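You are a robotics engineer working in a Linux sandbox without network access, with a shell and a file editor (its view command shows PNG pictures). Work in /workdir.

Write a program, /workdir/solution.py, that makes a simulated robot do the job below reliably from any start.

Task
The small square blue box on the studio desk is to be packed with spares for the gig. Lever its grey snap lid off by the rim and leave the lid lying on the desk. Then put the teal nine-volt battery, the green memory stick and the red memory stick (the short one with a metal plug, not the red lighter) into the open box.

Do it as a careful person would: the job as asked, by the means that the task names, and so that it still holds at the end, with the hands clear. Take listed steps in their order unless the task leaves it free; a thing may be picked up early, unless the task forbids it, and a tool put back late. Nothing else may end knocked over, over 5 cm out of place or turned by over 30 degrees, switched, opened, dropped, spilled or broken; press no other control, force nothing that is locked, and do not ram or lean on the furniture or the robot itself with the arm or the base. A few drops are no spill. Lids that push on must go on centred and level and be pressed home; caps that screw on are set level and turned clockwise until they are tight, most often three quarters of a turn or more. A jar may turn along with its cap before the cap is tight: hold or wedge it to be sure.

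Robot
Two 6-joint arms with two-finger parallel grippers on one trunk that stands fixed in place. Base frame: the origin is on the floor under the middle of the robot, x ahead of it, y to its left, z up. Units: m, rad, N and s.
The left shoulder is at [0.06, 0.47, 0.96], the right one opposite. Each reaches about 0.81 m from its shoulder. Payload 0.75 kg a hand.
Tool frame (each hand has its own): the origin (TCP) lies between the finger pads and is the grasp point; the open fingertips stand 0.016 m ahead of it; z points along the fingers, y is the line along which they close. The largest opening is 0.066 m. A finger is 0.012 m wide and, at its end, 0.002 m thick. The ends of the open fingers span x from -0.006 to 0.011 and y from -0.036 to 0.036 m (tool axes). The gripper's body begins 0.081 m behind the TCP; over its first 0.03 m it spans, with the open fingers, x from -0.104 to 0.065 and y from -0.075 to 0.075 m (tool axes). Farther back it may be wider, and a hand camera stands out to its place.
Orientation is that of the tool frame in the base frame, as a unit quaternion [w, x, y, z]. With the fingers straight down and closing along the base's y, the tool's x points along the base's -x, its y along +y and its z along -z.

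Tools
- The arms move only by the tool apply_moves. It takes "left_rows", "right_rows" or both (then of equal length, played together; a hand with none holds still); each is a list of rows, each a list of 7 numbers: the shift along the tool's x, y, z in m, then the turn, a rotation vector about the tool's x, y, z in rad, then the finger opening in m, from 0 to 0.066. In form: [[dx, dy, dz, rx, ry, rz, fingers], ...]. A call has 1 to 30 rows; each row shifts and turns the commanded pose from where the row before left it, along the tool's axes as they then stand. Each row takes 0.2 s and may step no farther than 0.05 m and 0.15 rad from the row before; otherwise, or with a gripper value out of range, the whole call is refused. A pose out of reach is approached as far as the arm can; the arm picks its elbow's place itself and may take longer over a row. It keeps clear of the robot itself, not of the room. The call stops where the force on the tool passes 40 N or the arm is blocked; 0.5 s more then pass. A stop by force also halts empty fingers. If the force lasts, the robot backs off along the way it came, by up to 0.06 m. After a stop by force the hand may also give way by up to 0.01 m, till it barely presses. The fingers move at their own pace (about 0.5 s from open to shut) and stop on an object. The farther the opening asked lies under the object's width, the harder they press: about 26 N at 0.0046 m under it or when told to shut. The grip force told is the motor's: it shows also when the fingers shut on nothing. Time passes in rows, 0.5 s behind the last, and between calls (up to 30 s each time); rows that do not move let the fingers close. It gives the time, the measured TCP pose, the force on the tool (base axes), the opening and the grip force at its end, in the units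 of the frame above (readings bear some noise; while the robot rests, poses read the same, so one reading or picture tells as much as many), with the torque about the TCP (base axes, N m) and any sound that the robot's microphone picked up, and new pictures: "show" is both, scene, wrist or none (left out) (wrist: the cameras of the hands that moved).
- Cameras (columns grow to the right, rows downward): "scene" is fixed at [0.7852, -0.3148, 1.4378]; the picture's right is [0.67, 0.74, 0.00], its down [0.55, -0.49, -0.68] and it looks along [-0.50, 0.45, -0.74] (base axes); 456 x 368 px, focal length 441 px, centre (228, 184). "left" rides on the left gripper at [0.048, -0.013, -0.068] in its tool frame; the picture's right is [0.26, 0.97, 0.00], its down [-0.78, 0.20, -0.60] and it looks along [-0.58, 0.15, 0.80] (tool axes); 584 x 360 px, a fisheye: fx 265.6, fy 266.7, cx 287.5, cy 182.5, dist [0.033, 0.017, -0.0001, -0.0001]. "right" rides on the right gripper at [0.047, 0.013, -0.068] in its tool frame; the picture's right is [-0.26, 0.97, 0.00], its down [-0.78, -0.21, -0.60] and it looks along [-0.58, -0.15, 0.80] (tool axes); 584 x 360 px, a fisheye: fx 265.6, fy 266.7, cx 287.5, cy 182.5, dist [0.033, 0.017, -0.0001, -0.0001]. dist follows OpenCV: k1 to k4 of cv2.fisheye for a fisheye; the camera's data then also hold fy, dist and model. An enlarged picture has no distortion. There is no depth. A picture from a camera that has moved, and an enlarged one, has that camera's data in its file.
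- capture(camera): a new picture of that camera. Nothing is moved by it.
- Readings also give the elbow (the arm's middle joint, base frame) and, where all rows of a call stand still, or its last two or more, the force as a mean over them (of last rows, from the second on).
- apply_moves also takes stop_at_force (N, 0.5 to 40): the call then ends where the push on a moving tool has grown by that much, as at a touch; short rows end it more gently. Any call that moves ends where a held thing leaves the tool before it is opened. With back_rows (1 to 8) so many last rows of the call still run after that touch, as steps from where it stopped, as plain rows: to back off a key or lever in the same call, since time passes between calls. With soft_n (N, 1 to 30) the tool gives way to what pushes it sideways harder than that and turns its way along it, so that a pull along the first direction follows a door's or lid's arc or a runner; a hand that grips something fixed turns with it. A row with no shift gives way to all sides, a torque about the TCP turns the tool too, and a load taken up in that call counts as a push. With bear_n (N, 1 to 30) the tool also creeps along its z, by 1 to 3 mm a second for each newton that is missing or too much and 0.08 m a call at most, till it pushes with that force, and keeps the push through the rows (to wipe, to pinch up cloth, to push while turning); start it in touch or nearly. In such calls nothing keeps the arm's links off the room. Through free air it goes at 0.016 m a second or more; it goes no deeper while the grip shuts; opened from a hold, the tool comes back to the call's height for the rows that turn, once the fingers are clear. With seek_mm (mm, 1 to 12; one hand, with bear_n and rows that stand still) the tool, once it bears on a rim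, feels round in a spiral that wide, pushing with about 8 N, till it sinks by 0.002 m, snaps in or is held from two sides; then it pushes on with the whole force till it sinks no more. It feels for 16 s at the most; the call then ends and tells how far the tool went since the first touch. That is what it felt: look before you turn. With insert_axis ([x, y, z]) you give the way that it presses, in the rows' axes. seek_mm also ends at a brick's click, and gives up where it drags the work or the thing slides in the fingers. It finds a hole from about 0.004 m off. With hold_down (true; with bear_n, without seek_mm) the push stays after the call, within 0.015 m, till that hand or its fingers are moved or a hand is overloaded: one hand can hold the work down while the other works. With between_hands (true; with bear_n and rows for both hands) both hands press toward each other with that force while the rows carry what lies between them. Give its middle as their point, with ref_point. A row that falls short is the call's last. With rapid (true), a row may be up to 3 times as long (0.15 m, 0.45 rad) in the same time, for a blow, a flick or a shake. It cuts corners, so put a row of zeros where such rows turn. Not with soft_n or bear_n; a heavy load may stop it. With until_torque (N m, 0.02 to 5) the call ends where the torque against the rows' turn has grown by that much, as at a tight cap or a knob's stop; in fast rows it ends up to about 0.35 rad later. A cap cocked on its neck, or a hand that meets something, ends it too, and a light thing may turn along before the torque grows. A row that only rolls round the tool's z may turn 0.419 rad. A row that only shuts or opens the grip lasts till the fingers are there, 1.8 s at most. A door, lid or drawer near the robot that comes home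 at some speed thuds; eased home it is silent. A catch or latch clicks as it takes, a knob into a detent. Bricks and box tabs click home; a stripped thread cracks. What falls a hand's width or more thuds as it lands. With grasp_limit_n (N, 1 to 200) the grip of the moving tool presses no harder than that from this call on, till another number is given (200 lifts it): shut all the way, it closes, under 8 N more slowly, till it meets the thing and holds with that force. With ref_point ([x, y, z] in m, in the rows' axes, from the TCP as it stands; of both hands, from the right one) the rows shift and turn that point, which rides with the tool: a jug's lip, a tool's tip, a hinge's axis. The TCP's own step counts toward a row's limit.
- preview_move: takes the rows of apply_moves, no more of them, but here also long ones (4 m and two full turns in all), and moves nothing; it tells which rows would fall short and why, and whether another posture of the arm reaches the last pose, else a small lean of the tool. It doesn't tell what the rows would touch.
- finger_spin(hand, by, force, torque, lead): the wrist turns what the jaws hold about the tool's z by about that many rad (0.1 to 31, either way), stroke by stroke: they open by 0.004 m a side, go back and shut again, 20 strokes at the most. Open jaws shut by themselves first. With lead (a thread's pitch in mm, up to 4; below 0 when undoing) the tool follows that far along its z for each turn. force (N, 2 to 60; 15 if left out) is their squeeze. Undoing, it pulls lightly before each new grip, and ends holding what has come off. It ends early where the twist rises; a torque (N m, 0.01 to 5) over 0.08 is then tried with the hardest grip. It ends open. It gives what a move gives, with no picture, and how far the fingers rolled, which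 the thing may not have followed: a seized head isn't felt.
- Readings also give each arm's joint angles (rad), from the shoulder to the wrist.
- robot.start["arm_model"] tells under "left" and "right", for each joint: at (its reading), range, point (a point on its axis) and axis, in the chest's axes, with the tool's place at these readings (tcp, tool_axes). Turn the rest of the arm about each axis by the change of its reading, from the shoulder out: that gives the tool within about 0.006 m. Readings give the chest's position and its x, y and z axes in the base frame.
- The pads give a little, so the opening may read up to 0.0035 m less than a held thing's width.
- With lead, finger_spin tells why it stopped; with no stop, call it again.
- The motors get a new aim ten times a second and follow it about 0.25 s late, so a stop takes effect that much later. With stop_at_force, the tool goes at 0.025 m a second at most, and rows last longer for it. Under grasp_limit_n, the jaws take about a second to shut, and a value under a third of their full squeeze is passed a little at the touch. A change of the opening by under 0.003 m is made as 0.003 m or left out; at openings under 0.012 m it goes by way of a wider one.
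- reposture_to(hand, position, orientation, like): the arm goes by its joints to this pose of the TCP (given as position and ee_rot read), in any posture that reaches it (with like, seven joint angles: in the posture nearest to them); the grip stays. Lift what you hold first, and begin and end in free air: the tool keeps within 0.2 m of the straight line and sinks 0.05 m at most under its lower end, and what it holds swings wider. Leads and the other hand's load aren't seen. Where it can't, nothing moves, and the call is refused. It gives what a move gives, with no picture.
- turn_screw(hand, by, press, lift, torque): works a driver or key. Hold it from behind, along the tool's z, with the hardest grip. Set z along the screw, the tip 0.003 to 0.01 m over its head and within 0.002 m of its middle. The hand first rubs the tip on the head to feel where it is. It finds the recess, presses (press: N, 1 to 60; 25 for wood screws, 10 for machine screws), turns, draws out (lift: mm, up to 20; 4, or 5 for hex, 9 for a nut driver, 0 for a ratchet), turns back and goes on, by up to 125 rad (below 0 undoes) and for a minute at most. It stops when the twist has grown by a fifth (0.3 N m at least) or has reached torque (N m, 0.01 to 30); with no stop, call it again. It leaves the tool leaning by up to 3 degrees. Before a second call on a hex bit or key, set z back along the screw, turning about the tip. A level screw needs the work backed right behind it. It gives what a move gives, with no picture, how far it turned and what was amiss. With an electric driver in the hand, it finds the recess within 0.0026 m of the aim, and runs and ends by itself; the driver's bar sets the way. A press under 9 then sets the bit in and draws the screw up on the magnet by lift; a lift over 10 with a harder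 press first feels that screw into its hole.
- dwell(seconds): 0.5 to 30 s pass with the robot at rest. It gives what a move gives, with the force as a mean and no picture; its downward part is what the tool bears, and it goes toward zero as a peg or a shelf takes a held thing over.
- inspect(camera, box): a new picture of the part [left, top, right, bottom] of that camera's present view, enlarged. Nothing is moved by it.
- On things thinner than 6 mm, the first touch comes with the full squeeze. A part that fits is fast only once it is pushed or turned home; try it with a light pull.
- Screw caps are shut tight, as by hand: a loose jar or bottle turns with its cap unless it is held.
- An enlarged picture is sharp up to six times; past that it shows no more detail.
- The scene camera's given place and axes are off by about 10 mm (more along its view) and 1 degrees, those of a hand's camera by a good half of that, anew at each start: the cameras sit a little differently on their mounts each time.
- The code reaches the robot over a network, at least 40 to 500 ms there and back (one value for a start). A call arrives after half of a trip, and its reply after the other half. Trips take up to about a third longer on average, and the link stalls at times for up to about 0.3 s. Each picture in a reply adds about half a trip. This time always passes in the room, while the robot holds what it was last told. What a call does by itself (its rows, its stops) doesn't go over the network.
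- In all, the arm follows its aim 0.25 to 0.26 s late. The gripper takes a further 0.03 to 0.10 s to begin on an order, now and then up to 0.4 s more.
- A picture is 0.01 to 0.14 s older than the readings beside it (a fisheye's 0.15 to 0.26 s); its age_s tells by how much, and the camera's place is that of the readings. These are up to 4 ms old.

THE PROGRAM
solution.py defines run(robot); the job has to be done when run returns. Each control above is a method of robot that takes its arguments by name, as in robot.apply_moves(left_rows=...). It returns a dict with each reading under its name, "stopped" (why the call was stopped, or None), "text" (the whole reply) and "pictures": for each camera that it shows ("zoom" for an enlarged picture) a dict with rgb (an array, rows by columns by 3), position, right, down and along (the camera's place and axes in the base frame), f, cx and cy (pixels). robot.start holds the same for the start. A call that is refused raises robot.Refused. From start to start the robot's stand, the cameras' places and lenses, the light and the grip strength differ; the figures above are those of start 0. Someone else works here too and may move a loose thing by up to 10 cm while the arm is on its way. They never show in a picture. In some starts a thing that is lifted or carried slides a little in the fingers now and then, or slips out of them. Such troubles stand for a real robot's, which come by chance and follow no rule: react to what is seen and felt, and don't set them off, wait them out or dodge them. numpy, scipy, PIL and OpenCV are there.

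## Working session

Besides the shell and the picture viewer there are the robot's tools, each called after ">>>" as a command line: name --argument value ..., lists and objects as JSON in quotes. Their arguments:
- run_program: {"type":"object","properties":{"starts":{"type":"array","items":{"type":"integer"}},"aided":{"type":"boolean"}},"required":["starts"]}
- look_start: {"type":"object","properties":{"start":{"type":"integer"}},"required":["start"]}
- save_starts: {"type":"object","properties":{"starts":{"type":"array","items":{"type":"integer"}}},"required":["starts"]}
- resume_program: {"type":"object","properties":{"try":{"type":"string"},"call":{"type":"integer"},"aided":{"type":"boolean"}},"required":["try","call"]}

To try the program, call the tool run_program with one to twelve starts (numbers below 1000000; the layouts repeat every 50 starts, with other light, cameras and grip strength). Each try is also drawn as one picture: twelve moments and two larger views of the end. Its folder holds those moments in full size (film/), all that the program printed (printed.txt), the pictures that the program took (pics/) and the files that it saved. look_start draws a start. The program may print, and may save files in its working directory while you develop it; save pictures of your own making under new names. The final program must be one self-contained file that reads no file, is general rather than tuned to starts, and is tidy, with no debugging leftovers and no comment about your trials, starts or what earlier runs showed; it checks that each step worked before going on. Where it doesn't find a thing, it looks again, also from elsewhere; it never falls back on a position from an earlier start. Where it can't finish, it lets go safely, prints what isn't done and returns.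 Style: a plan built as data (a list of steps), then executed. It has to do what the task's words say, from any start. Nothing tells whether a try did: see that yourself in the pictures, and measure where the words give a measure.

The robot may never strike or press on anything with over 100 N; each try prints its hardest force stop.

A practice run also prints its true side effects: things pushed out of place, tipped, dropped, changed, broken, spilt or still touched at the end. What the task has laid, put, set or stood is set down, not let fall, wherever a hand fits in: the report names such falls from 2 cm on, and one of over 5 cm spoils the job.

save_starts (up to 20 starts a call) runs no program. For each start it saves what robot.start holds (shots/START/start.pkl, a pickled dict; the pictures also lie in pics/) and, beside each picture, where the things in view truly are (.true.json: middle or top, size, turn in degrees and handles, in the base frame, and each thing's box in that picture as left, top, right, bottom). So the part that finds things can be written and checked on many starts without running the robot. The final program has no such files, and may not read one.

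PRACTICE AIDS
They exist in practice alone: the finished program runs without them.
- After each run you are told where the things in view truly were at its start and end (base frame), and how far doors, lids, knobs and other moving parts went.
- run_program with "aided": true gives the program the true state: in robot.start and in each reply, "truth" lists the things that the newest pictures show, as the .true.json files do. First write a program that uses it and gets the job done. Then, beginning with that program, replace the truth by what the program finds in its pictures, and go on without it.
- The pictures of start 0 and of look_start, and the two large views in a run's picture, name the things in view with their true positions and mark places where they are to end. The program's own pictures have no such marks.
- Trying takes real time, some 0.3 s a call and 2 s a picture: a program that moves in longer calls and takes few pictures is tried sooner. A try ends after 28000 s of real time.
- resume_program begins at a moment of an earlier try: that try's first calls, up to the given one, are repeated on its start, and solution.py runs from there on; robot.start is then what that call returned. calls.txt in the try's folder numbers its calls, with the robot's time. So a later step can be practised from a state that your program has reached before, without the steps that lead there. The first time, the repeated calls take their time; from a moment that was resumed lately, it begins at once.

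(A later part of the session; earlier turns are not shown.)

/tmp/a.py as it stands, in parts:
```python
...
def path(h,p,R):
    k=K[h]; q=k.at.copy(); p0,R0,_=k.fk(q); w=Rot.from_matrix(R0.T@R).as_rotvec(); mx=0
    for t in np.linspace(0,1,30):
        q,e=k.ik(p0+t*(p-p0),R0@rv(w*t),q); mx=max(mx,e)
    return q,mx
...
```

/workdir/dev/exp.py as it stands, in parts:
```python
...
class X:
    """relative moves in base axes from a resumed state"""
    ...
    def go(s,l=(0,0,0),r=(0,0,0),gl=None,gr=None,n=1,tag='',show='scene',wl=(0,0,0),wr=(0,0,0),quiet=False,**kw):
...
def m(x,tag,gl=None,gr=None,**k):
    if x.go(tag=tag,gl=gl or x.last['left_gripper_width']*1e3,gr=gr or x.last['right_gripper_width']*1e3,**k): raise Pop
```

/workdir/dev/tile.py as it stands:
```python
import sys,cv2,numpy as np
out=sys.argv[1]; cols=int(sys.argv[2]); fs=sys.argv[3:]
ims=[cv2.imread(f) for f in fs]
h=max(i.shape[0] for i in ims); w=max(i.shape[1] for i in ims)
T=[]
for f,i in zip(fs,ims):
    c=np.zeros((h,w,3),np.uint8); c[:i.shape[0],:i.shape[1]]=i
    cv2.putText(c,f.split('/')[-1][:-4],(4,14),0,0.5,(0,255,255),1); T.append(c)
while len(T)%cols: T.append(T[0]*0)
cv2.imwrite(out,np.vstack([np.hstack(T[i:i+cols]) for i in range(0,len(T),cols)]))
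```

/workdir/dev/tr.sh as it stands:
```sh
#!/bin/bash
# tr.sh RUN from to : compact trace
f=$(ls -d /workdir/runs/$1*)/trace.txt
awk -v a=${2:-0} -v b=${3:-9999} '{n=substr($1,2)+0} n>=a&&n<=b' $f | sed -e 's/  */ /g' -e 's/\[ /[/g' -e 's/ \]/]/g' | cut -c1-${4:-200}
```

View /workdir/viz/t.png

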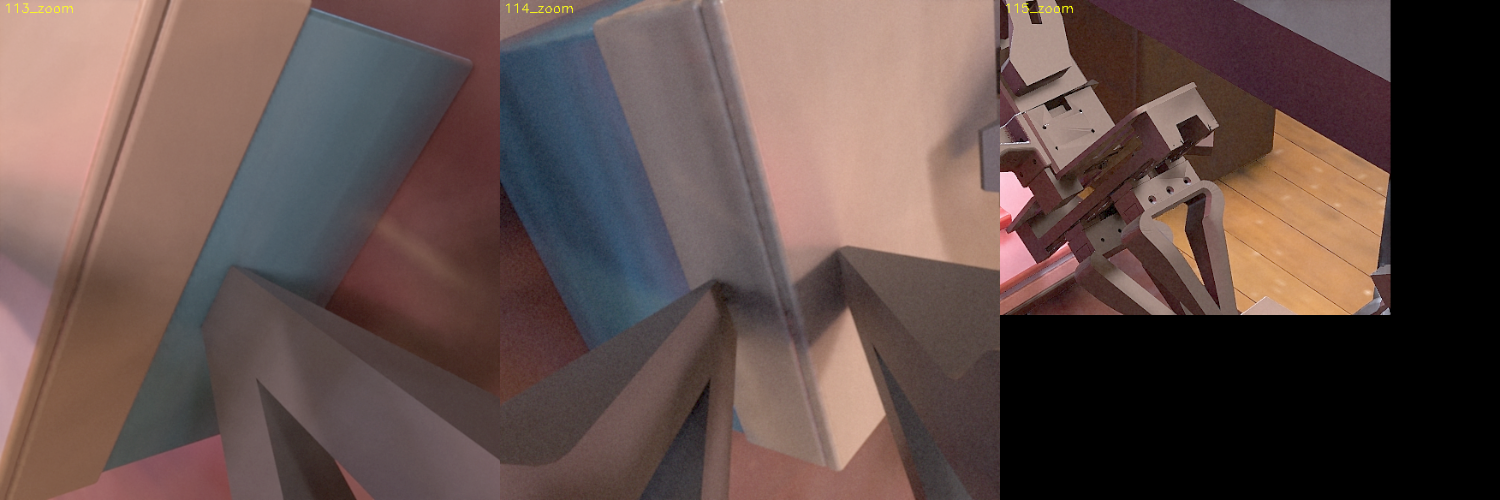

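```bash
cd /workdir && cat > solution.py <<'EOF'
import sys; sys.path.insert(0,'/workdir/dev')
from exp import *
def run(robot):
    x=X(robot)
    try:
        m(x,'push',l=(-1.5,-2,0),r=(-1.5,2,0))
        for i in range(9): m(x,'r up',l=(0,-0.3,0),r=(0,0.6,3),n=2)
        for i in range(2): m(x,'wait',n=15)
    except Pop: pass
    x.go(show='both')
EOF
```

```text
(no output)
```

>>> resume_program --try "030_start5" --call 14 --aided true

```text
start 5: the program ran to its end; ended at 36 s after 11 calls; force stops 0; side effects: pick tub lid is still touched; picture: runs/035_start5/film.png
truly, at the start (base frame, m): ear plug box middle [0.44, 0.08, 0.771], turned -90.0 degrees; nine volt battery middle [0.48, -0.14, 0.792], turned -90.0 degrees; memory stick middle [0.426, -0.08, 0.787], turned -90.0 degrees; memory stick middle [0.516, -0.07, 0.787], turned -90.0 degrees; laptop lid middle [0.476, -0.191, 0.78], turned to -0.0 degrees (shut 0.0, open 103.0); ear plug box lid middle [0.44, 0.08, 0.803], turned -90.0 degrees; laptop middle [0.483, -0.191, 0.761], turned -86.0 degrees; white adapter lead middle [0.515, 0.027, 0.759]; usb plug middle [0.516, 0.02, 0.754], turned 80.0 degrees; jack plug middle [0.572, 0.006, 0.754], turned 13.0 degrees; usb plug middle [0.624, -0.019, 0.754], turned 38.0 degrees; video adapter middle [0.57, 0.115, 0.755], turned 76.0 degrees; loose usb cable middle [0.61, 0.131, 0.755]
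truly, at the end (base frame, m): ear plug box middle [0.44, 0.071, 0.771], turned -90.0 degrees; nine volt battery middle [0.48, -0.14, 0.792], turned -90.0 degrees; memory stick middle [0.426, -0.08, 0.787], turned -90.0 degrees; memory stick middle [0.516, -0.07, 0.787], turned -90.0 degrees; ear plug box lid middle [0.44, 0.09, 0.804], turned -91.0 degrees; white adapter lead middle [0.515, 0.027, 0.759]; usb plug middle [0.516, 0.02, 0.754], turned 80.0 degrees; video adapter middle [0.57, 0.115, 0.755], turned 76.0 degrees; jack plug middle [0.572, 0.006, 0.754], turned 13.0 degrees; loose usb cable middle [0.61, 0.131, 0.755]; usb plug middle [0.624, -0.019, 0.754], turned 38.0 degrees; laptop lid middle [0.476, -0.191, 0.78], turned to -0.0 degrees (shut 0.0, open 103.0); laptop middle [0.483, -0.191, 0.761], turned -86.0 degrees; usb plug middle [0.627, 0.265, 0.754], turned -62.0 degrees; loose audio cable middle [0.702, 0.108, 0.763]; loose usb cable middle [0.703, 0.081, 0.758]
truly, parts that move: laptop lid turns from 0 (shut) to 103 (open) degrees: -0 at the start, -0 to -0 on the way, -0 at the end
1 push l 440.4,114.1,808.5 c-2,-2,0 F0,10,4 w45.6 f2 | r 451.6,35.7,821.3 c-2,2,0 F-11,-20,9 w18.6 f2 | box 441,81,771 y-90 t0 lid 441,81,803 y-90 t0  
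2 r up l 440.5,114.0,808.4 c-2,-2,0 F1,10,6 w45.6 f2 | r 451.7,35.7,821.2 c-2,3,3 F-11,-19,8 w18.9 f3 |   
3 r up l 440.6,114.0,808.4 c-2,-3,0 F0,10,5 w45.6 f2 | r 451.7,35.6,821.1 c-2,3,6 F-7,-14,5 w18.9 f2 |   
4 r up l 440.6,114.0,808.3 c-2,-3,0 F-4,11,5 w45.6 f2 | r 451.7,35.8,821.3 c-2,4,9 F-10,-17,4 w18.9 f2 |   
5 r up l 440.6,113.9,808.3 c-2,-3,0 F-3,12,5 w45.6 f2 | r 451.7,35.7,821.3 c-2,4,12 F-6,-13,3 w18.9 f3 |   
6 r up l 440.7,113.8,808.2 c-2,-3,0 F-2,11,5 w45.6 f1 | r 451.7,35.7,821.5 c-2,5,15 F-8,-15,3 w18.9 f3 |   
7 r up l 440.6,113.7,808.2 c-2,-4,0 F-2,11,4 w45.6 f2 | r 451.5,35.7,821.6 c-2,6,18 F-4,-10,0 w18.9 f2 |   
8 r up l 440.4,113.4,808.1 c-2,-4,0 F-2,12,4 w45.6 f2 | r 451.3,35.6,821.8 c-2,6,21 F-5,-12,-0 w18.9 f3 |   
9 r up l 440.3,113.2,808.0 c-2,-4,0 F-2,12,5 w45.6 f2 | r 451.0,35.5,822.2 c-2,7,24 F-6,-15,-1 w18.9 f2 |   
10 r up l 433.5,104.3,808.8 c-2,-5,0 F2,-2,1 w45.0 f1 | r 441.2,44.0,823.7 c-2,7,27 F-6,-5,0 w18.0 f0 | box 440,71,771 y-90 t0 lid 440,90,804 y-91 t2 pop 2 (right hand): the held thing left the 
11  l 433.5,104.3,808.8 c-2,-5,0 F2,-1,0 w45.0 f0 | r 441.2,44.0,823.7 c-2,7,27 F-3,-2,1 w18.0 f0 |
```

```bash
cd /workdir && dev/tr.sh 026 122 132 | sed -e 's/TRUE box.*| battery/TRUE battery/' -e 's/ F\[[^]]*\]//g' | cut -c1-170 | head -30; python3 dev/tile.py viz/t.png 2 runs/026_start5/v118_062*.jpg runs/026_start5/v119_066*.jpg $(ls runs/026_start5/v12[6-9]*.jpg | head -2)
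```

```text
[122] TRUE battery [392, 126, 828] y-15 t5 | stick [426, -80, 787] y-90 t0 | stick [516, -70, 787] y-90 t0 | box lid [408, 241, 761] y-89 t0
[122] r [394.8 125.8 840.4] lag[1.6 -5.2 -6.1] w24.8 f29 
[123] TRUE battery [399, 136, 844] y-15 t3 | stick [426, -80, 787] y-90 t0 | stick [516, -70, 787] y-90 t0 | box lid [408, 241, 761] y-89 t0
[123] r [401. 134.5 856.] lag[3.9 -1.2 28.5] w24.8 f29 
[123] err [2.3 4. 26.5]
[124] TRUE battery [400, 136, 780] y-15 t2 | stick [426, -80, 787] y-90 t0 | stick [516, -70, 787] y-90 t0 | box lid [408, 241, 761] y-89 t0
[124] r [402.8 134.6 792.9] lag[8. 2.9 33.8] w24.8 f29 
[125] TRUE battery [398, 133, 770] y-15 t2 | stick [426, -80, 787] y-90 t0 | stick [516, -70, 787] y-90 t0 | box lid [408, 241, 761] y-89 t0
[125] r [400.8 131.1 782.2] lag[10.1 3.5 28.5] w24.8 f29 
[126] TRUE battery [391, 123, 790] y-15 t4 | stick [426, -80, 787] y-90 t0 | stick [516, -70, 787] y-90 t0 | box lid [408, 241, 761] y-89 t0
[126] r [394.1 122. 802.3] lag[5.5 -5. -2.2] w24.8 f29 
[127] TRUE battery [398, 136, 802] y-15 t3 | stick [426, -80, 787] y-90 t0 | stick [516, -70, 787] y-90 t0 | box lid [408, 241, 761] y-89 t0
[127] r [401.3 134. 813.9] lag[8.2 -1.5 28.4] w24.8 f29 
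[127] err [2.6 3.5 26.4]
[127] == let_go right
[128] TRUE battery [395, 132, 777] y-31 t57 | stick [426, -80, 787] y-90 t0 | stick [516, -70, 787] y-90 t0 | box lid [408, 241, 761] y-89 t0
[128] r [401. 134.4 814.3] lag[7.9 -1.1 28.8] w32.9 f0 
[129] r [397.7 130.3 857.1] lag[4.6 -5.2 -0.8] w32.9 f0 
[130] r [388.6 110.1 890.3] lag[1.8 -1.7 2.5] w49.9 f0 
[130] v130_067_OPEN_BOX near e0.67 c0.47 s0.60 at[390.4 126.7 746.] yaw3.3 lean1.2 d[-3.1 -4. -4.9]
[130] v130_068_SHUT_BOX wide e0.32 c0.84 s0.75 at[435.9 80.4 768.8] yaw-9.7 lean1.1 d[-23.1 5.4 17.9]
[130] v130_069_OPEN_BOX wide e0.63 c0.48 s0.59 at[390.3 126.6 746.] yaw3.2 lean1.3 d[-5.7 -4.4 -4.9]
[130] v130_070_BATTERY wide e0.68 c0.92 s0.83 at[389.7 122.6 785.8] yaw56.6 lean5.6 d[-12.2 -13.1 -9.2]
[130] == recover
[131] v131_071_BATTERY wide e0.54 c0.54 s1.00 at[374.2 85.5 738.9] yaw97.2 lean1.3 d[-14.8 -10.5 -27.3]
[131] v131_072_BATTERY_ON_EDGE wide e0.86 c0.41 s0.51 at[564. 103.1 726.9] yaw-103.5 lean0.6 d[175. 7.1 -39.2]
[132] r [297.9 -299.7 1010.8] lag[-0.3 -1.4 7.7] w49.9 f0 ls: cannot access 'runs/026_start5/v12[6-9]*.jpg': No such file or directory
```

View /workdir/viz/t.png

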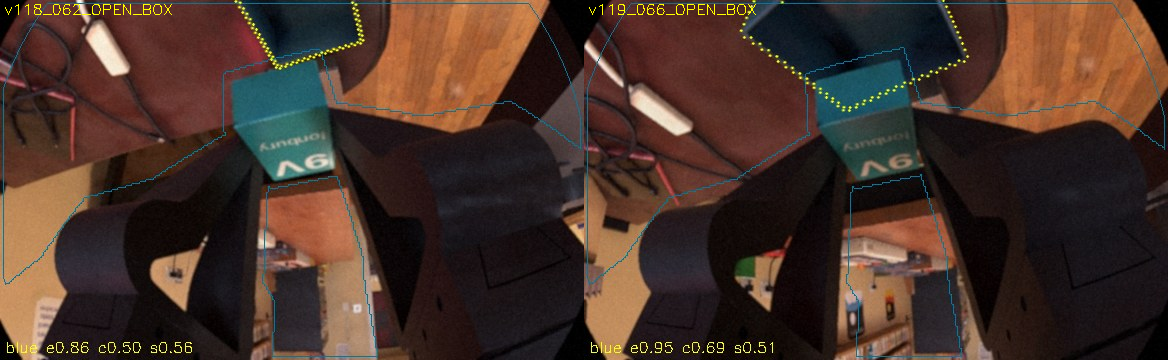

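```bash
cd /workdir; ls; cat build.sh; cat src/a_vision.py
```

```text
__pycache__
build.sh
dev
pics
runs
shots
solution.py
src
start0
viz
#!/bin/bash
cd /workdir; cat src/a_vision.py src/b_robot.py > solution.py; [ "$1" = clean ] || cat dev/hook.py >> solution.py; python3 -m py_compile solution.py && wc -l solution.py
"""Lever the lid off the blue box, lay it on the desk and pack the spares into the box.

Things are found by fitting block models to the pictures. Each hand works from what its own
camera sees, close to the target, since the joint readings alone are not exact enough.
"""
from collections import namedtuple

import cv2
import numpy as np
from scipy.optimize import least_squares
from scipy.spatial.transform import Rotation

# ---------------------------------------------------------------- geometry

UP = np.array([0.0, 0.0, 1.0])


def unit(v):
    v = np.asarray(v, float)
    return v / (np.linalg.norm(v, axis=-1, keepdims=True) + 1e-12)


def ramp(x, zero, one):
    return np.clip((x - zero) / (one - zero), 0, 1)


def turn(rotvec):
    return Rotation.from_rotvec(rotvec).as_matrix()


def yawed(degrees):
    return turn(np.radians(degrees) * UP)


def pose(rotation=None, position=(0, 0, 0)):
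    T = np.eye(4)
    T[:3, :3] = np.eye(3) if rotation is None else rotation
    T[:3, 3] = position
    return T


def inverse(T):
    return pose(T[:3, :3].T, -T[:3, :3].T @ T[:3, 3])


def carry(T, points):
    return np.asarray(points) @ T[:3, :3].T + T[:3, 3]


def shifted(T, by):
    return pose(T[:3, :3], T[:3, 3] + by)


def nudged(T, x):
    """T shifted by x[:3] and turned about its own origin by the rotation vector x[3:]."""
    return pose(turn(x[3:]) @ T[:3, :3], T[:3, 3] + x[:3])


def heading(T):
    return np.degrees(np.arctan2(T[1, 0], T[0, 0]))


def lean(T):
    return np.degrees(np.arccos(np.clip(T[2, 2], -1, 1)))


def upright(T):
    return pose(yawed(heading(T)), T[:3, 3])


def apart(A, B):
    return np.linalg.norm(A[:3, 3] - B[:3, 3])


def wrapped(degrees, period=360):
    return (degrees + period / 2) % period - period / 2


def grid(*axes):
    return np.stack(np.meshgrid(*axes, indexing="ij"), -1)


def cuboid(low, high):
    """A convex solid as (normals, offsets) of its bounding planes."""
    return np.vstack([np.eye(3), -np.eye(3)]), np.r_[high, -np.asarray(low, float)]


def moved_solid(T, solid):
    normals = solid[0] @ T[:3, :3].T
    return normals, solid[1] + normals @ T[:3, 3]


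def ray_hits(eye, rays, solid):
    normals, offsets = solid
    rate = rays @ normals.T
    t = (offsets - normals @ eye) / np.where(abs(rate) < 1e-9, 1e-9, rate)
    return np.where(rate < 0, t, 0).max(-1) < np.where(rate >= 0, t, np.inf).min(-1)


# ---------------------------------------------------------------- the things

# How well a pixel suits a colour, from log(R/G), log(G/B) and its brightness.
COLOURS = {
    "teal": lambda a, b, v: ramp(a, 0.3, -0.2) * ramp(abs(b), 0.25, 0.12) * ramp(v, 20, 45),
    "green": lambda a, b, v: ramp(a, 0.25, -0.05) * ramp(b, 0.12, 0.3),
    "red": lambda a, b, v: ramp(a, 0.45, 1.35) * ramp(abs(b), 0.45, 0.25) * ramp(v, 15, 30),
    "metal": lambda a, b, v: ramp(abs(a - 0.2), 0.75, 0.4) * ramp(b, 0.25, 0.1),
    "grey": lambda a, b, v: ramp(abs(a - 0.42), 0.5, 0.25) * ramp(abs(b - 0.15), 0.24, 0.1),
    "blue": lambda a, b, v: ramp(b + 0.25 * a, 0.02, -0.14) * ramp(v, 130, 90),
}


class Shape:
    """Coloured blocks (low corner, high corner, colour; in mm) as points on their edges and faces.

    The origin is the middle of the underside. The first block gives the telling colour.
    """

    def __init__(self, *blocks, rounding=0.0):
        self.rounding = rounding / 1000
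        self.colours = [colour for _, _, colour in blocks]
        self.blocks = [(np.array(low) / 1000, np.array(high) / 1000) for low, high, _ in blocks]
        self.size = np.max([b[1] for b in self.blocks], 0) - np.min([b[0] for b in self.blocks], 0)
        self.middle = self.size[2] / 2 * UP
        self.corners = np.vstack([grid(*zip(*block)).reshape(-1, 3) for block in self.blocks])
        spacing, axes, edges, faces = self.size[0] / 15, np.eye(3), [], []
        for k, (low, high) in enumerate(self.blocks):
            mid, half = (low + high) / 2, np.diag(high - low) / 2
            for i, j, m in ((0, 1, 2), (1, 2, 0), (2, 0, 1)):
                along = self._steps(2 * half[i, i] / spacing)
                for s, t in grid((-1, 1), (-1, 1)).reshape(-1, 2):
                    edges += [(k, mid + s * half[j] + t * half[m] + u * half[i], axes[i], s * axes[j], t * axes[m])
                              for u in along]
                across = grid(self._steps(half[j, j] / spacing / 1.3), self._steps(half[m, m] / spacing / 1.3))
                faces += [(k, mid + s * half[i] + 0.9 * (u * half[j] + v * half[m]), s * axes[i])
                          for s in (-1, 1) for u, v in across.reshape(-1, 2)]
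        edges = [e for e in edges if not self._covered(e[0], e[1])]
        faces = [f for f in faces if not self._covered(f[0], f[1])]
        _, self.edge, self.edge_way, self.edge_side_a, self.edge_side_b = map(np.array, zip(*edges))
        self.face_block, self.face, self.face_normal = map(np.array, zip(*faces))

    @staticmethod
    def _steps(count):
        count = int(round(count))
        return (2 * np.arange(count) + 1) / max(count, 1) - 1

    def _covered(self, own, point):
        return any(k != own and (point > low - 1e-5).all() and (point < high + 1e-5).all()
                   for k, (low, high) in enumerate(self.blocks))

    def solids(self, T, margin=0.0):
        return [moved_solid(T, cuboid(low - margin, high + margin)) for low, high in self.blocks]

    def edges_facing(self, eye):
        """Which edge points show from these eyes: outlines, and creases between faces in plain view."""
        view = unit(eye[..., None, :] - self.edge)
        a, b = (view * self.edge_side_a).sum(-1), (view * self.edge_side_b).sum(-1)
        return (a * b < 0) | (np.minimum(a, b) > 0.25)

    def rounded_edges(self, eye):
        """Where the edge points appear from this eye, as the edges are not sharp."""
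        diagonal = self.edge_side_a + self.edge_side_b
        tangent = unit(np.cross(self.edge_way, eye - self.edge))
        outward = (tangent * diagonal).sum(1, keepdims=True)
        return self.edge + self.rounding * (np.where(abs(outward) > 1, tangent * np.sign(outward), unit(diagonal))
                                            - diagonal)


def stick(colour):
    return Shape(((-26, -9, 0), (14, 9, 8), colour), ((14, -6, 1.7), (26, 6, 6.3), "metal"), rounding=1.5)


SHUT_BOX = Shape(((-35, -35, 0), (35, 35, 42), "blue"), ((-36, -36, 42), (36, 36, 64), "grey"))
OPEN_BOX = Shape(((-35, -35, 0), (35, 35, 42), "blue"), ((-33, -33, 42), (33, 33, 42.1), "blue"))
LID = Shape(((-36, -36, 0), (36, 36, 22), "grey"))
BATTERY = Shape(((-22.5, -13, 0), (22.5, 13, 17), "teal"))
BATTERY_ON_EDGE = Shape(((-22.5, -8.5, 0), (22.5, 8.5, 26), "teal"))
GREEN_STICK, RED_STICK = stick("green"), stick("red")

# ---------------------------------------------------------------- the gripper

TIP_Z, TIP_BACK, TIP_FRONT = 0.016, -0.0025, 0.0078
TIP = np.array([(TIP_BACK + TIP_FRONT) / 2, 0, TIP_Z])
FLARE_FRONT, FLARE_BACK, FLARE_OUT, FLARE_IN = 0.198, 0.347, 0.436, 0.09


def finger_solids(opening, margin=0.0015):
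    solids = []
    for s in (-1, 1):
        normals = np.array([[0, -s, -FLARE_IN], [0, s, FLARE_OUT], [1, 0, FLARE_FRONT],
                            [-1, 0, FLARE_BACK], [0, 0, 1]])
        offsets = np.array([-opening / 2, opening / 2 + 0.0005, TIP_FRONT, -TIP_BACK, 0])
        near, far = sorted([s * (opening / 2 + 0.002), s * (opening / 2 + 0.036)])
        solids += [(normals, offsets + normals[:, 2] * TIP_Z + margin),
                   cuboid([-0.03, near, -0.09], [0.022, far, -0.034])]
    return solids


def finger_outline(opening, eye):
    """Points and directions along those edges of the fingertips that the hand's camera sees."""
    lines = []
    for s in (-1, 1):
        front, back = (np.array([x, opening / 2 - 0.0001, TIP_Z]) for x in (TIP_FRONT, TIP_BACK))
        outer, inner = np.array([FLARE_FRONT, FLARE_OUT, -1]), np.array([-FLARE_BACK, FLARE_IN, -1])
        ridge = front + [0, 0.0003, 0]
        own = [(ridge + 0.002 * outer, ridge + 0.025 * outer, 14)]
        if s * eye[1] < opening / 2 - 0.008:
            own += [(0.85 * front + 0.15 * back, 0.15 * front + 0.85 * back, 8),
                    (back + 0.002 * inner, back + 0.035 * inner, 14)]
        lines += [(p * [1, s, 1], q * [1, s, 1], n) for p, q, n in own]
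    return (np.vstack([np.linspace(p, q, n) for p, q, n in lines]),
            np.vstack([np.tile(unit(q - p), (n, 1)) for p, q, n in lines]))


# ---------------------------------------------------------------- pictures

class View:
    """A picture, its lens, the camera's pose and a mask of what is not hidden in it."""

    def __init__(self, picture):
        rgb = np.asarray(picture["rgb"], np.float32)
        self.size = np.array(rgb.shape[1::-1])
        self.focal = np.array([picture["f"], picture.get("fy", picture["f"])], float)
        self.centre = np.array([picture["cx"], picture["cy"]], float)
        self.fisheye = np.array(picture["dist"], float) if picture.get("model") == "fisheye" else None
        u, _, v = np.linalg.svd(np.array([picture["right"], picture["down"], picture["along"]], float).T)
        self.pose = pose(u @ v, picture["position"])
        self.tone = cv2.GaussianBlur(np.sqrt(rgb + 4), (0, 0), 0.7)
        smooth = cv2.GaussianBlur(rgb, (0, 0), 1.0)
        r, g, b = np.log(smooth + 8).transpose(2, 0, 1)
        self.hue = (r - g, g - b, smooth.mean(2))
        self.colour = {name: suits(*self.hue).astype(np.float32) for name, suits in COLOURS.items()}
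        self.clear = np.zeros(rgb.shape[:2], np.float32)
        self.clear[3:-3, 3:-3] = 1
        if self.fisheye is not None:
            self.clear *= np.linalg.norm((self._pixels(1) - self.centre) / self.focal, axis=-1) < 1.13

    def _pixels(self, stride):
        return grid(*(np.arange((stride - 1) / 2, n, stride) for n in self.size)).transpose(1, 0, 2)

    def _bent(self, angle):
        return 1 + sum(k * angle ** (2 * i + 2) for i, k in enumerate(self.fisheye) if abs(k) > 1e-3)

    def hide(self, solids):
        """Masks out solids, given in the base frame."""
        rays = self.rays(self._pixels(2)) @ self.pose[:3, :3].T
        hidden = np.any([ray_hits(self.pose[:3, 3], rays, solid) for solid in solids], 0)
        self.clear *= 1 - cv2.resize(hidden.astype(np.uint8), tuple(self.size), interpolation=cv2.INTER_NEAREST)

    def project(self, points):
        """Pixels of points given in the camera's frame."""
        if self.fisheye is None:
            return self.centre + self.focal * points[..., :2] / np.maximum(points[..., 2:], 1e-4)
        radius = np.hypot(points[..., :1], points[..., 1:2]) + 1e-12
        angle = np.arctan2(radius, points[..., 2:])
        return self.centre + self.focal * points[..., :2] * (angle * self._bent(angle) / radius)

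    def pixels_of(self, points):
        """Pixels of points given in the base frame."""
        return self.project(carry(inverse(self.pose), points))

    def rays(self, pixels):
        q = (pixels - self.centre) / self.focal
        if self.fisheye is None:
            return unit(np.concatenate([q, np.ones_like(q[..., :1])], -1))
        angle = radius = np.linalg.norm(q, axis=-1, keepdims=True) + 1e-12
        for _ in range(6):
            angle = radius / self._bent(angle)
        return np.concatenate([q / radius * np.sin(angle), np.cos(angle)], -1)

    @staticmethod
    def sample(image, pixels):
        flat = np.asarray(pixels, np.float32).reshape(-1, 2)
        padded = np.concatenate([flat, np.zeros((-len(flat) % 1024, 2), np.float32)]).reshape(-1, 1024, 2)
        values = cv2.remap(image, padded, None, cv2.INTER_LINEAR, borderMode=cv2.BORDER_REPLICATE)
        return values.reshape((-1,) + image.shape[2:])[:len(flat)].reshape(pixels.shape[:-1] + image.shape[2:])

    def edge_pixels(self, points, ways):
        """Pixels of edge points (camera's frame), and the edges' normals in the picture."""
        pixels = self.project(points)
        along = unit(self.project(points + 1e-4 * ways) - pixels)
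        return pixels, along[..., ::-1] * [-1, 1]

    def step_across(self, pixels, normals, gap):
        a, b = self.sample(self.tone, pixels + gap * normals), self.sample(self.tone, pixels - gap * normals)
        return np.linalg.norm(a - b, axis=-1)

    def nearest_edges(self, pixels, normals, reach):
        """Where the likeliest edge lies along each normal, and how strong it is."""
        s = np.arange(-reach - 1.5, reach + 1.51, 0.5)
        line = pixels[:, None] + s[None, :, None] * normals[:, None]
        along = normals[:, None, ::-1] * [1, -1]
        profile = sum(self.sample(self.tone, line + side * along) for side in (-1.5, 0, 1.5)) / 3
        slope, s = np.linalg.norm(profile[:, 4:] - profile[:, :-4], axis=2), s[2:-2]
        peak = (slope[:, 1:-1] >= slope[:, :-2]) & (slope[:, 1:-1] >= slope[:, 2:])
        best = (peak * np.sqrt(slope[:, 1:-1]) * np.exp(-0.5 * (s[1:-1] / reach) ** 2)).argmax(1) + 1
        before, at, after = (slope[np.arange(len(best)), best + k] for k in (-1, 0, 1))
        offset = s[best] + np.clip(0.25 * (before - after) / (before - 2 * at + after - 1e-9), -0.25, 0.25)
        return pixels + offset[:, None] * normals, at * peak.any(1)


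def fit_mount(shots, nominal):
    """The camera's pose on the hand, from (view, opening) pairs that show the fingertips."""
    span = np.arange(-0.017, 0.0171, 0.001)
    offsets, rotation, score = grid(span, span, span[::2]).reshape(-1, 3), nominal[:3, :3], 0
    for view, opening in shots:
        points, ways = (a[::2] for a in finger_outline(opening, nominal[:3, 3]))
        pixels, normals = view.edge_pixels((points - nominal[:3, 3] - offsets[:, None]) @ rotation, ways @ rotation)
        score = score + np.sqrt(np.minimum(view.step_across(pixels, normals, 2.0), 5)).mean(1)
    x = np.r_[offsets[np.argmax(score)], 0, 0, 0]
    for reach in (5, 3, 2, 1.5):
        mount, matches, total = nudged(nominal, x), [], 0
        for view, opening in shots:
            points, ways = finger_outline(opening, mount[:3, 3])
            pixels, normals = view.edge_pixels(carry(inverse(mount), points), ways @ mount[:3, :3])
            found, strength = view.nearest_edges(pixels, normals, reach)
            matches.append((view, *(a[strength > 0.5] for a in (points, found, normals))))
            total += len(points)

        def misses(x):
            back = inverse(nudged(nominal, x))
            return np.concatenate([((view.project(carry(back, p)) - q) * n).sum(1) for view, p, q, n in matches]
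                                  + [40 * x[3:]])

        result = least_squares(misses, x, loss="cauchy", f_scale=reach / 4, x_scale=[1e-3] * 3 + [1e-2] * 3)
        x = result.x
    return nudged(nominal, x), (abs(result.fun[:-3]) < 0.7).sum() / total


# ---------------------------------------------------------------- finding things in a picture

Sighting = namedtuple("Sighting", "shape pose edges colour shown")
Spread = namedtuple("Spread", "side height tilt yaw")
CELL = 0.007
WORK_AREA = grid(np.arange(0.2, 0.75, CELL), np.arange(-0.45, 0.45, CELL), [0.0])[:, :, 0]


class Poses:
    """Many poses of one shape (rotations, and places of its middle), weighed against one view at once."""

    def __init__(self, view, shape, rotations, middles):
        self.view, self.shape = view, shape
        self.rotations, self.middles = view.pose[:3, :3].T @ rotations, carry(inverse(view.pose), middles)
        self.eyes = shape.middle - (self.middles[:, None] @ self.rotations)[:, 0]

    def _turned(self, vectors):
        return vectors @ self.rotations.transpose(0, 2, 1)

    def _placed(self, points):
        return self._turned(points - self.shape.middle) + self.middles[:, None]

    def colour(self):
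        """How well the faces' colours suit, and the share of the shape that is in sight."""
        view, shape = self.view, self.shape
        pixels = view.project(self._placed(shape.face))
        facing = np.maximum((unit(self.eyes[:, None] - shape.face) * shape.face_normal).sum(-1), 0)
        seen, colour = facing * view.sample(view.clear, pixels), 1.0
        for k, name in enumerate(shape.colours):
            own = shape.face_block == k
            suits = (seen[:, own] * view.sample(view.colour[name], pixels[:, own])).sum(1)
            colour = colour * ((suits + 0.1) / (seen[:, own].sum(1) + 0.2)) ** (0.3 if k else 1)
        return colour, seen.sum(1) / facing.sum(1)

    def edges(self, gap):
        """How much the picture changes across the shape's edges."""
        view, shape, some = self.view, self.shape, slice(None, None, 2)
        pixels, normals = view.edge_pixels(self._placed(shape.edge[some]), self._turned(shape.edge_way[some]))
        seen = shape.edges_facing(self.eyes)[:, some] * view.sample(view.clear, pixels)
        steps = np.sqrt(np.minimum(view.step_across(pixels, normals, gap) / 4, 1))
        return (seen * steps).sum(1) / (seen.sum(1) + 3)


def anneal(view, shape, guess, spread, rng):
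    """A rough pose near the guess, by drawing ever closer around the best poses so far."""
    middle = carry(guess, shape.middle)
    sight = middle - view.pose[:3, 3]
    sigma = np.array([spread.side, spread.side, spread.height, spread.tilt, spread.tilt, spread.yaw])
    ways = np.array([[1, 0, 0], [0, 1, 0], unit(sight) / max(abs(unit(sight)[2]), 0.4)])
    best = np.zeros((1, 6))
    for scale, count in ((1, 500), (0.5, 250), (0.3, 200), (0.15, 150), (0.08, 120)):
        x = np.vstack([best, best[rng.integers(len(best), size=count)] + scale * rng.normal(size=(count, 6))])
        d = x * sigma
        rotations = turn(d[:, 3:] * [1, 1, 0]) @ turn(d[:, 3:] * UP) @ guess[:3, :3]
        middles = middle + d[:, :3] @ ways
        gap = max(1.3, 0.6 * scale * spread.side * view.focal[0] / np.linalg.norm(sight))
        poses = Poses(view, shape, rotations, middles)
        colour, shown = poses.colour()
        merit = (poses.edges(gap) + 0.6 * colour) * shown ** 0.15 - 0.015 * (x[:, 2:5] ** 2).sum(1)
        order = np.argsort(-merit)[:max(3, int(20 * scale))]
        best, top = x[order], order[0]
    return pose(rotations[top], middles[top] - rotations[top] @ shape.middle), merit[top]


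def refine(view, shape, rough, level, spread):
    """Fits the shape's edges to the picture's; its tilt is held loosely to that of `level`."""
    centred, back = rough @ pose(None, shape.middle), inverse(view.pose)
    at = lambda x: nudged(centred, x) @ pose(None, -shape.middle)
    x, matched = np.zeros(6), np.zeros(1)
    for reach in (4, 2.5, 1.5):
        seen_as = back @ at(x)
        eye = inverse(seen_as)[:3, 3]
        points = shape.rounded_edges(eye)
        pixels, normals = view.edge_pixels(carry(seen_as, points), shape.edge_way @ seen_as[:3, :3].T)
        usable = shape.edges_facing(eye) & (view.sample(view.clear, pixels) > 0.99)
        if usable.sum() < 12:
            return Sighting(shape, rough, 0.0, 0.0, 0.0)
        points, normals = points[usable], normals[usable]
        found, strength = view.nearest_edges(pixels[usable], normals, reach)
        weight = ramp(strength, 0.25, 1.0)

        def misses(x):
            T = at(x)
            off = ((view.project(carry(back @ T, points)) - found) * normals).sum(1)
            return np.r_[off * weight, 15 * x[:3], 1.2 * (T[:3, 2] - level[:3, 2]) / spread.tilt]

        result = least_squares(misses, x, loss="soft_l1", f_scale=reach / 6, x_scale=[1e-3] * 3 + [1e-2] * 3)
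        x, matched = result.x, weight * (abs(result.fun[:-6]) < 0.9 * weight)
    T = at(x)
    colour, shown = Poses(view, shape, T[None, :3, :3], carry(T, shape.middle)[None]).colour()
    return Sighting(shape, T, matched.mean(), colour[0], shown[0])


def worth(sighting):
    return sighting.edges * sighting.colour * sighting.shown ** 0.15


def likely_places(view, shape, floor, count=6):
    """Poses on the level `floor` where a patch of the shape's colour and size stands out."""
    places = WORK_AREA + floor * UP
    colour, shown = Poses(view, shape, np.eye(3)[None], places.reshape(-1, 3) + shape.middle).colour()
    suits = (colour * ramp(shown, 0.1, 0.5)).reshape(places.shape[:2])
    response = suits * (suits - cv2.GaussianBlur(suits, (0, 0), shape.size[0] / 2 / CELL))
    window = np.ones((2 * int(shape.size[0] / 3 / CELL) + 1,) * 2, np.uint8)
    peaks = np.argwhere((response == cv2.dilate(response, window)) & (response > 0.01))
    peaks = peaks[np.argsort(-response[tuple(peaks.T)])][:count]
    return [pose(None, places[i, j]) for i, j in peaks]


def best_sighting(view, shape, guesses, spread):
    rng = np.random.default_rng(0)
    rough = sorted(((*anneal(view, shape, guess, spread, rng), guess) for guess in guesses), key=lambda r: -r[1])
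    return max((refine(view, shape, T, guess, spread) for T, _, guess in rough[:3]), key=worth, default=None)
```

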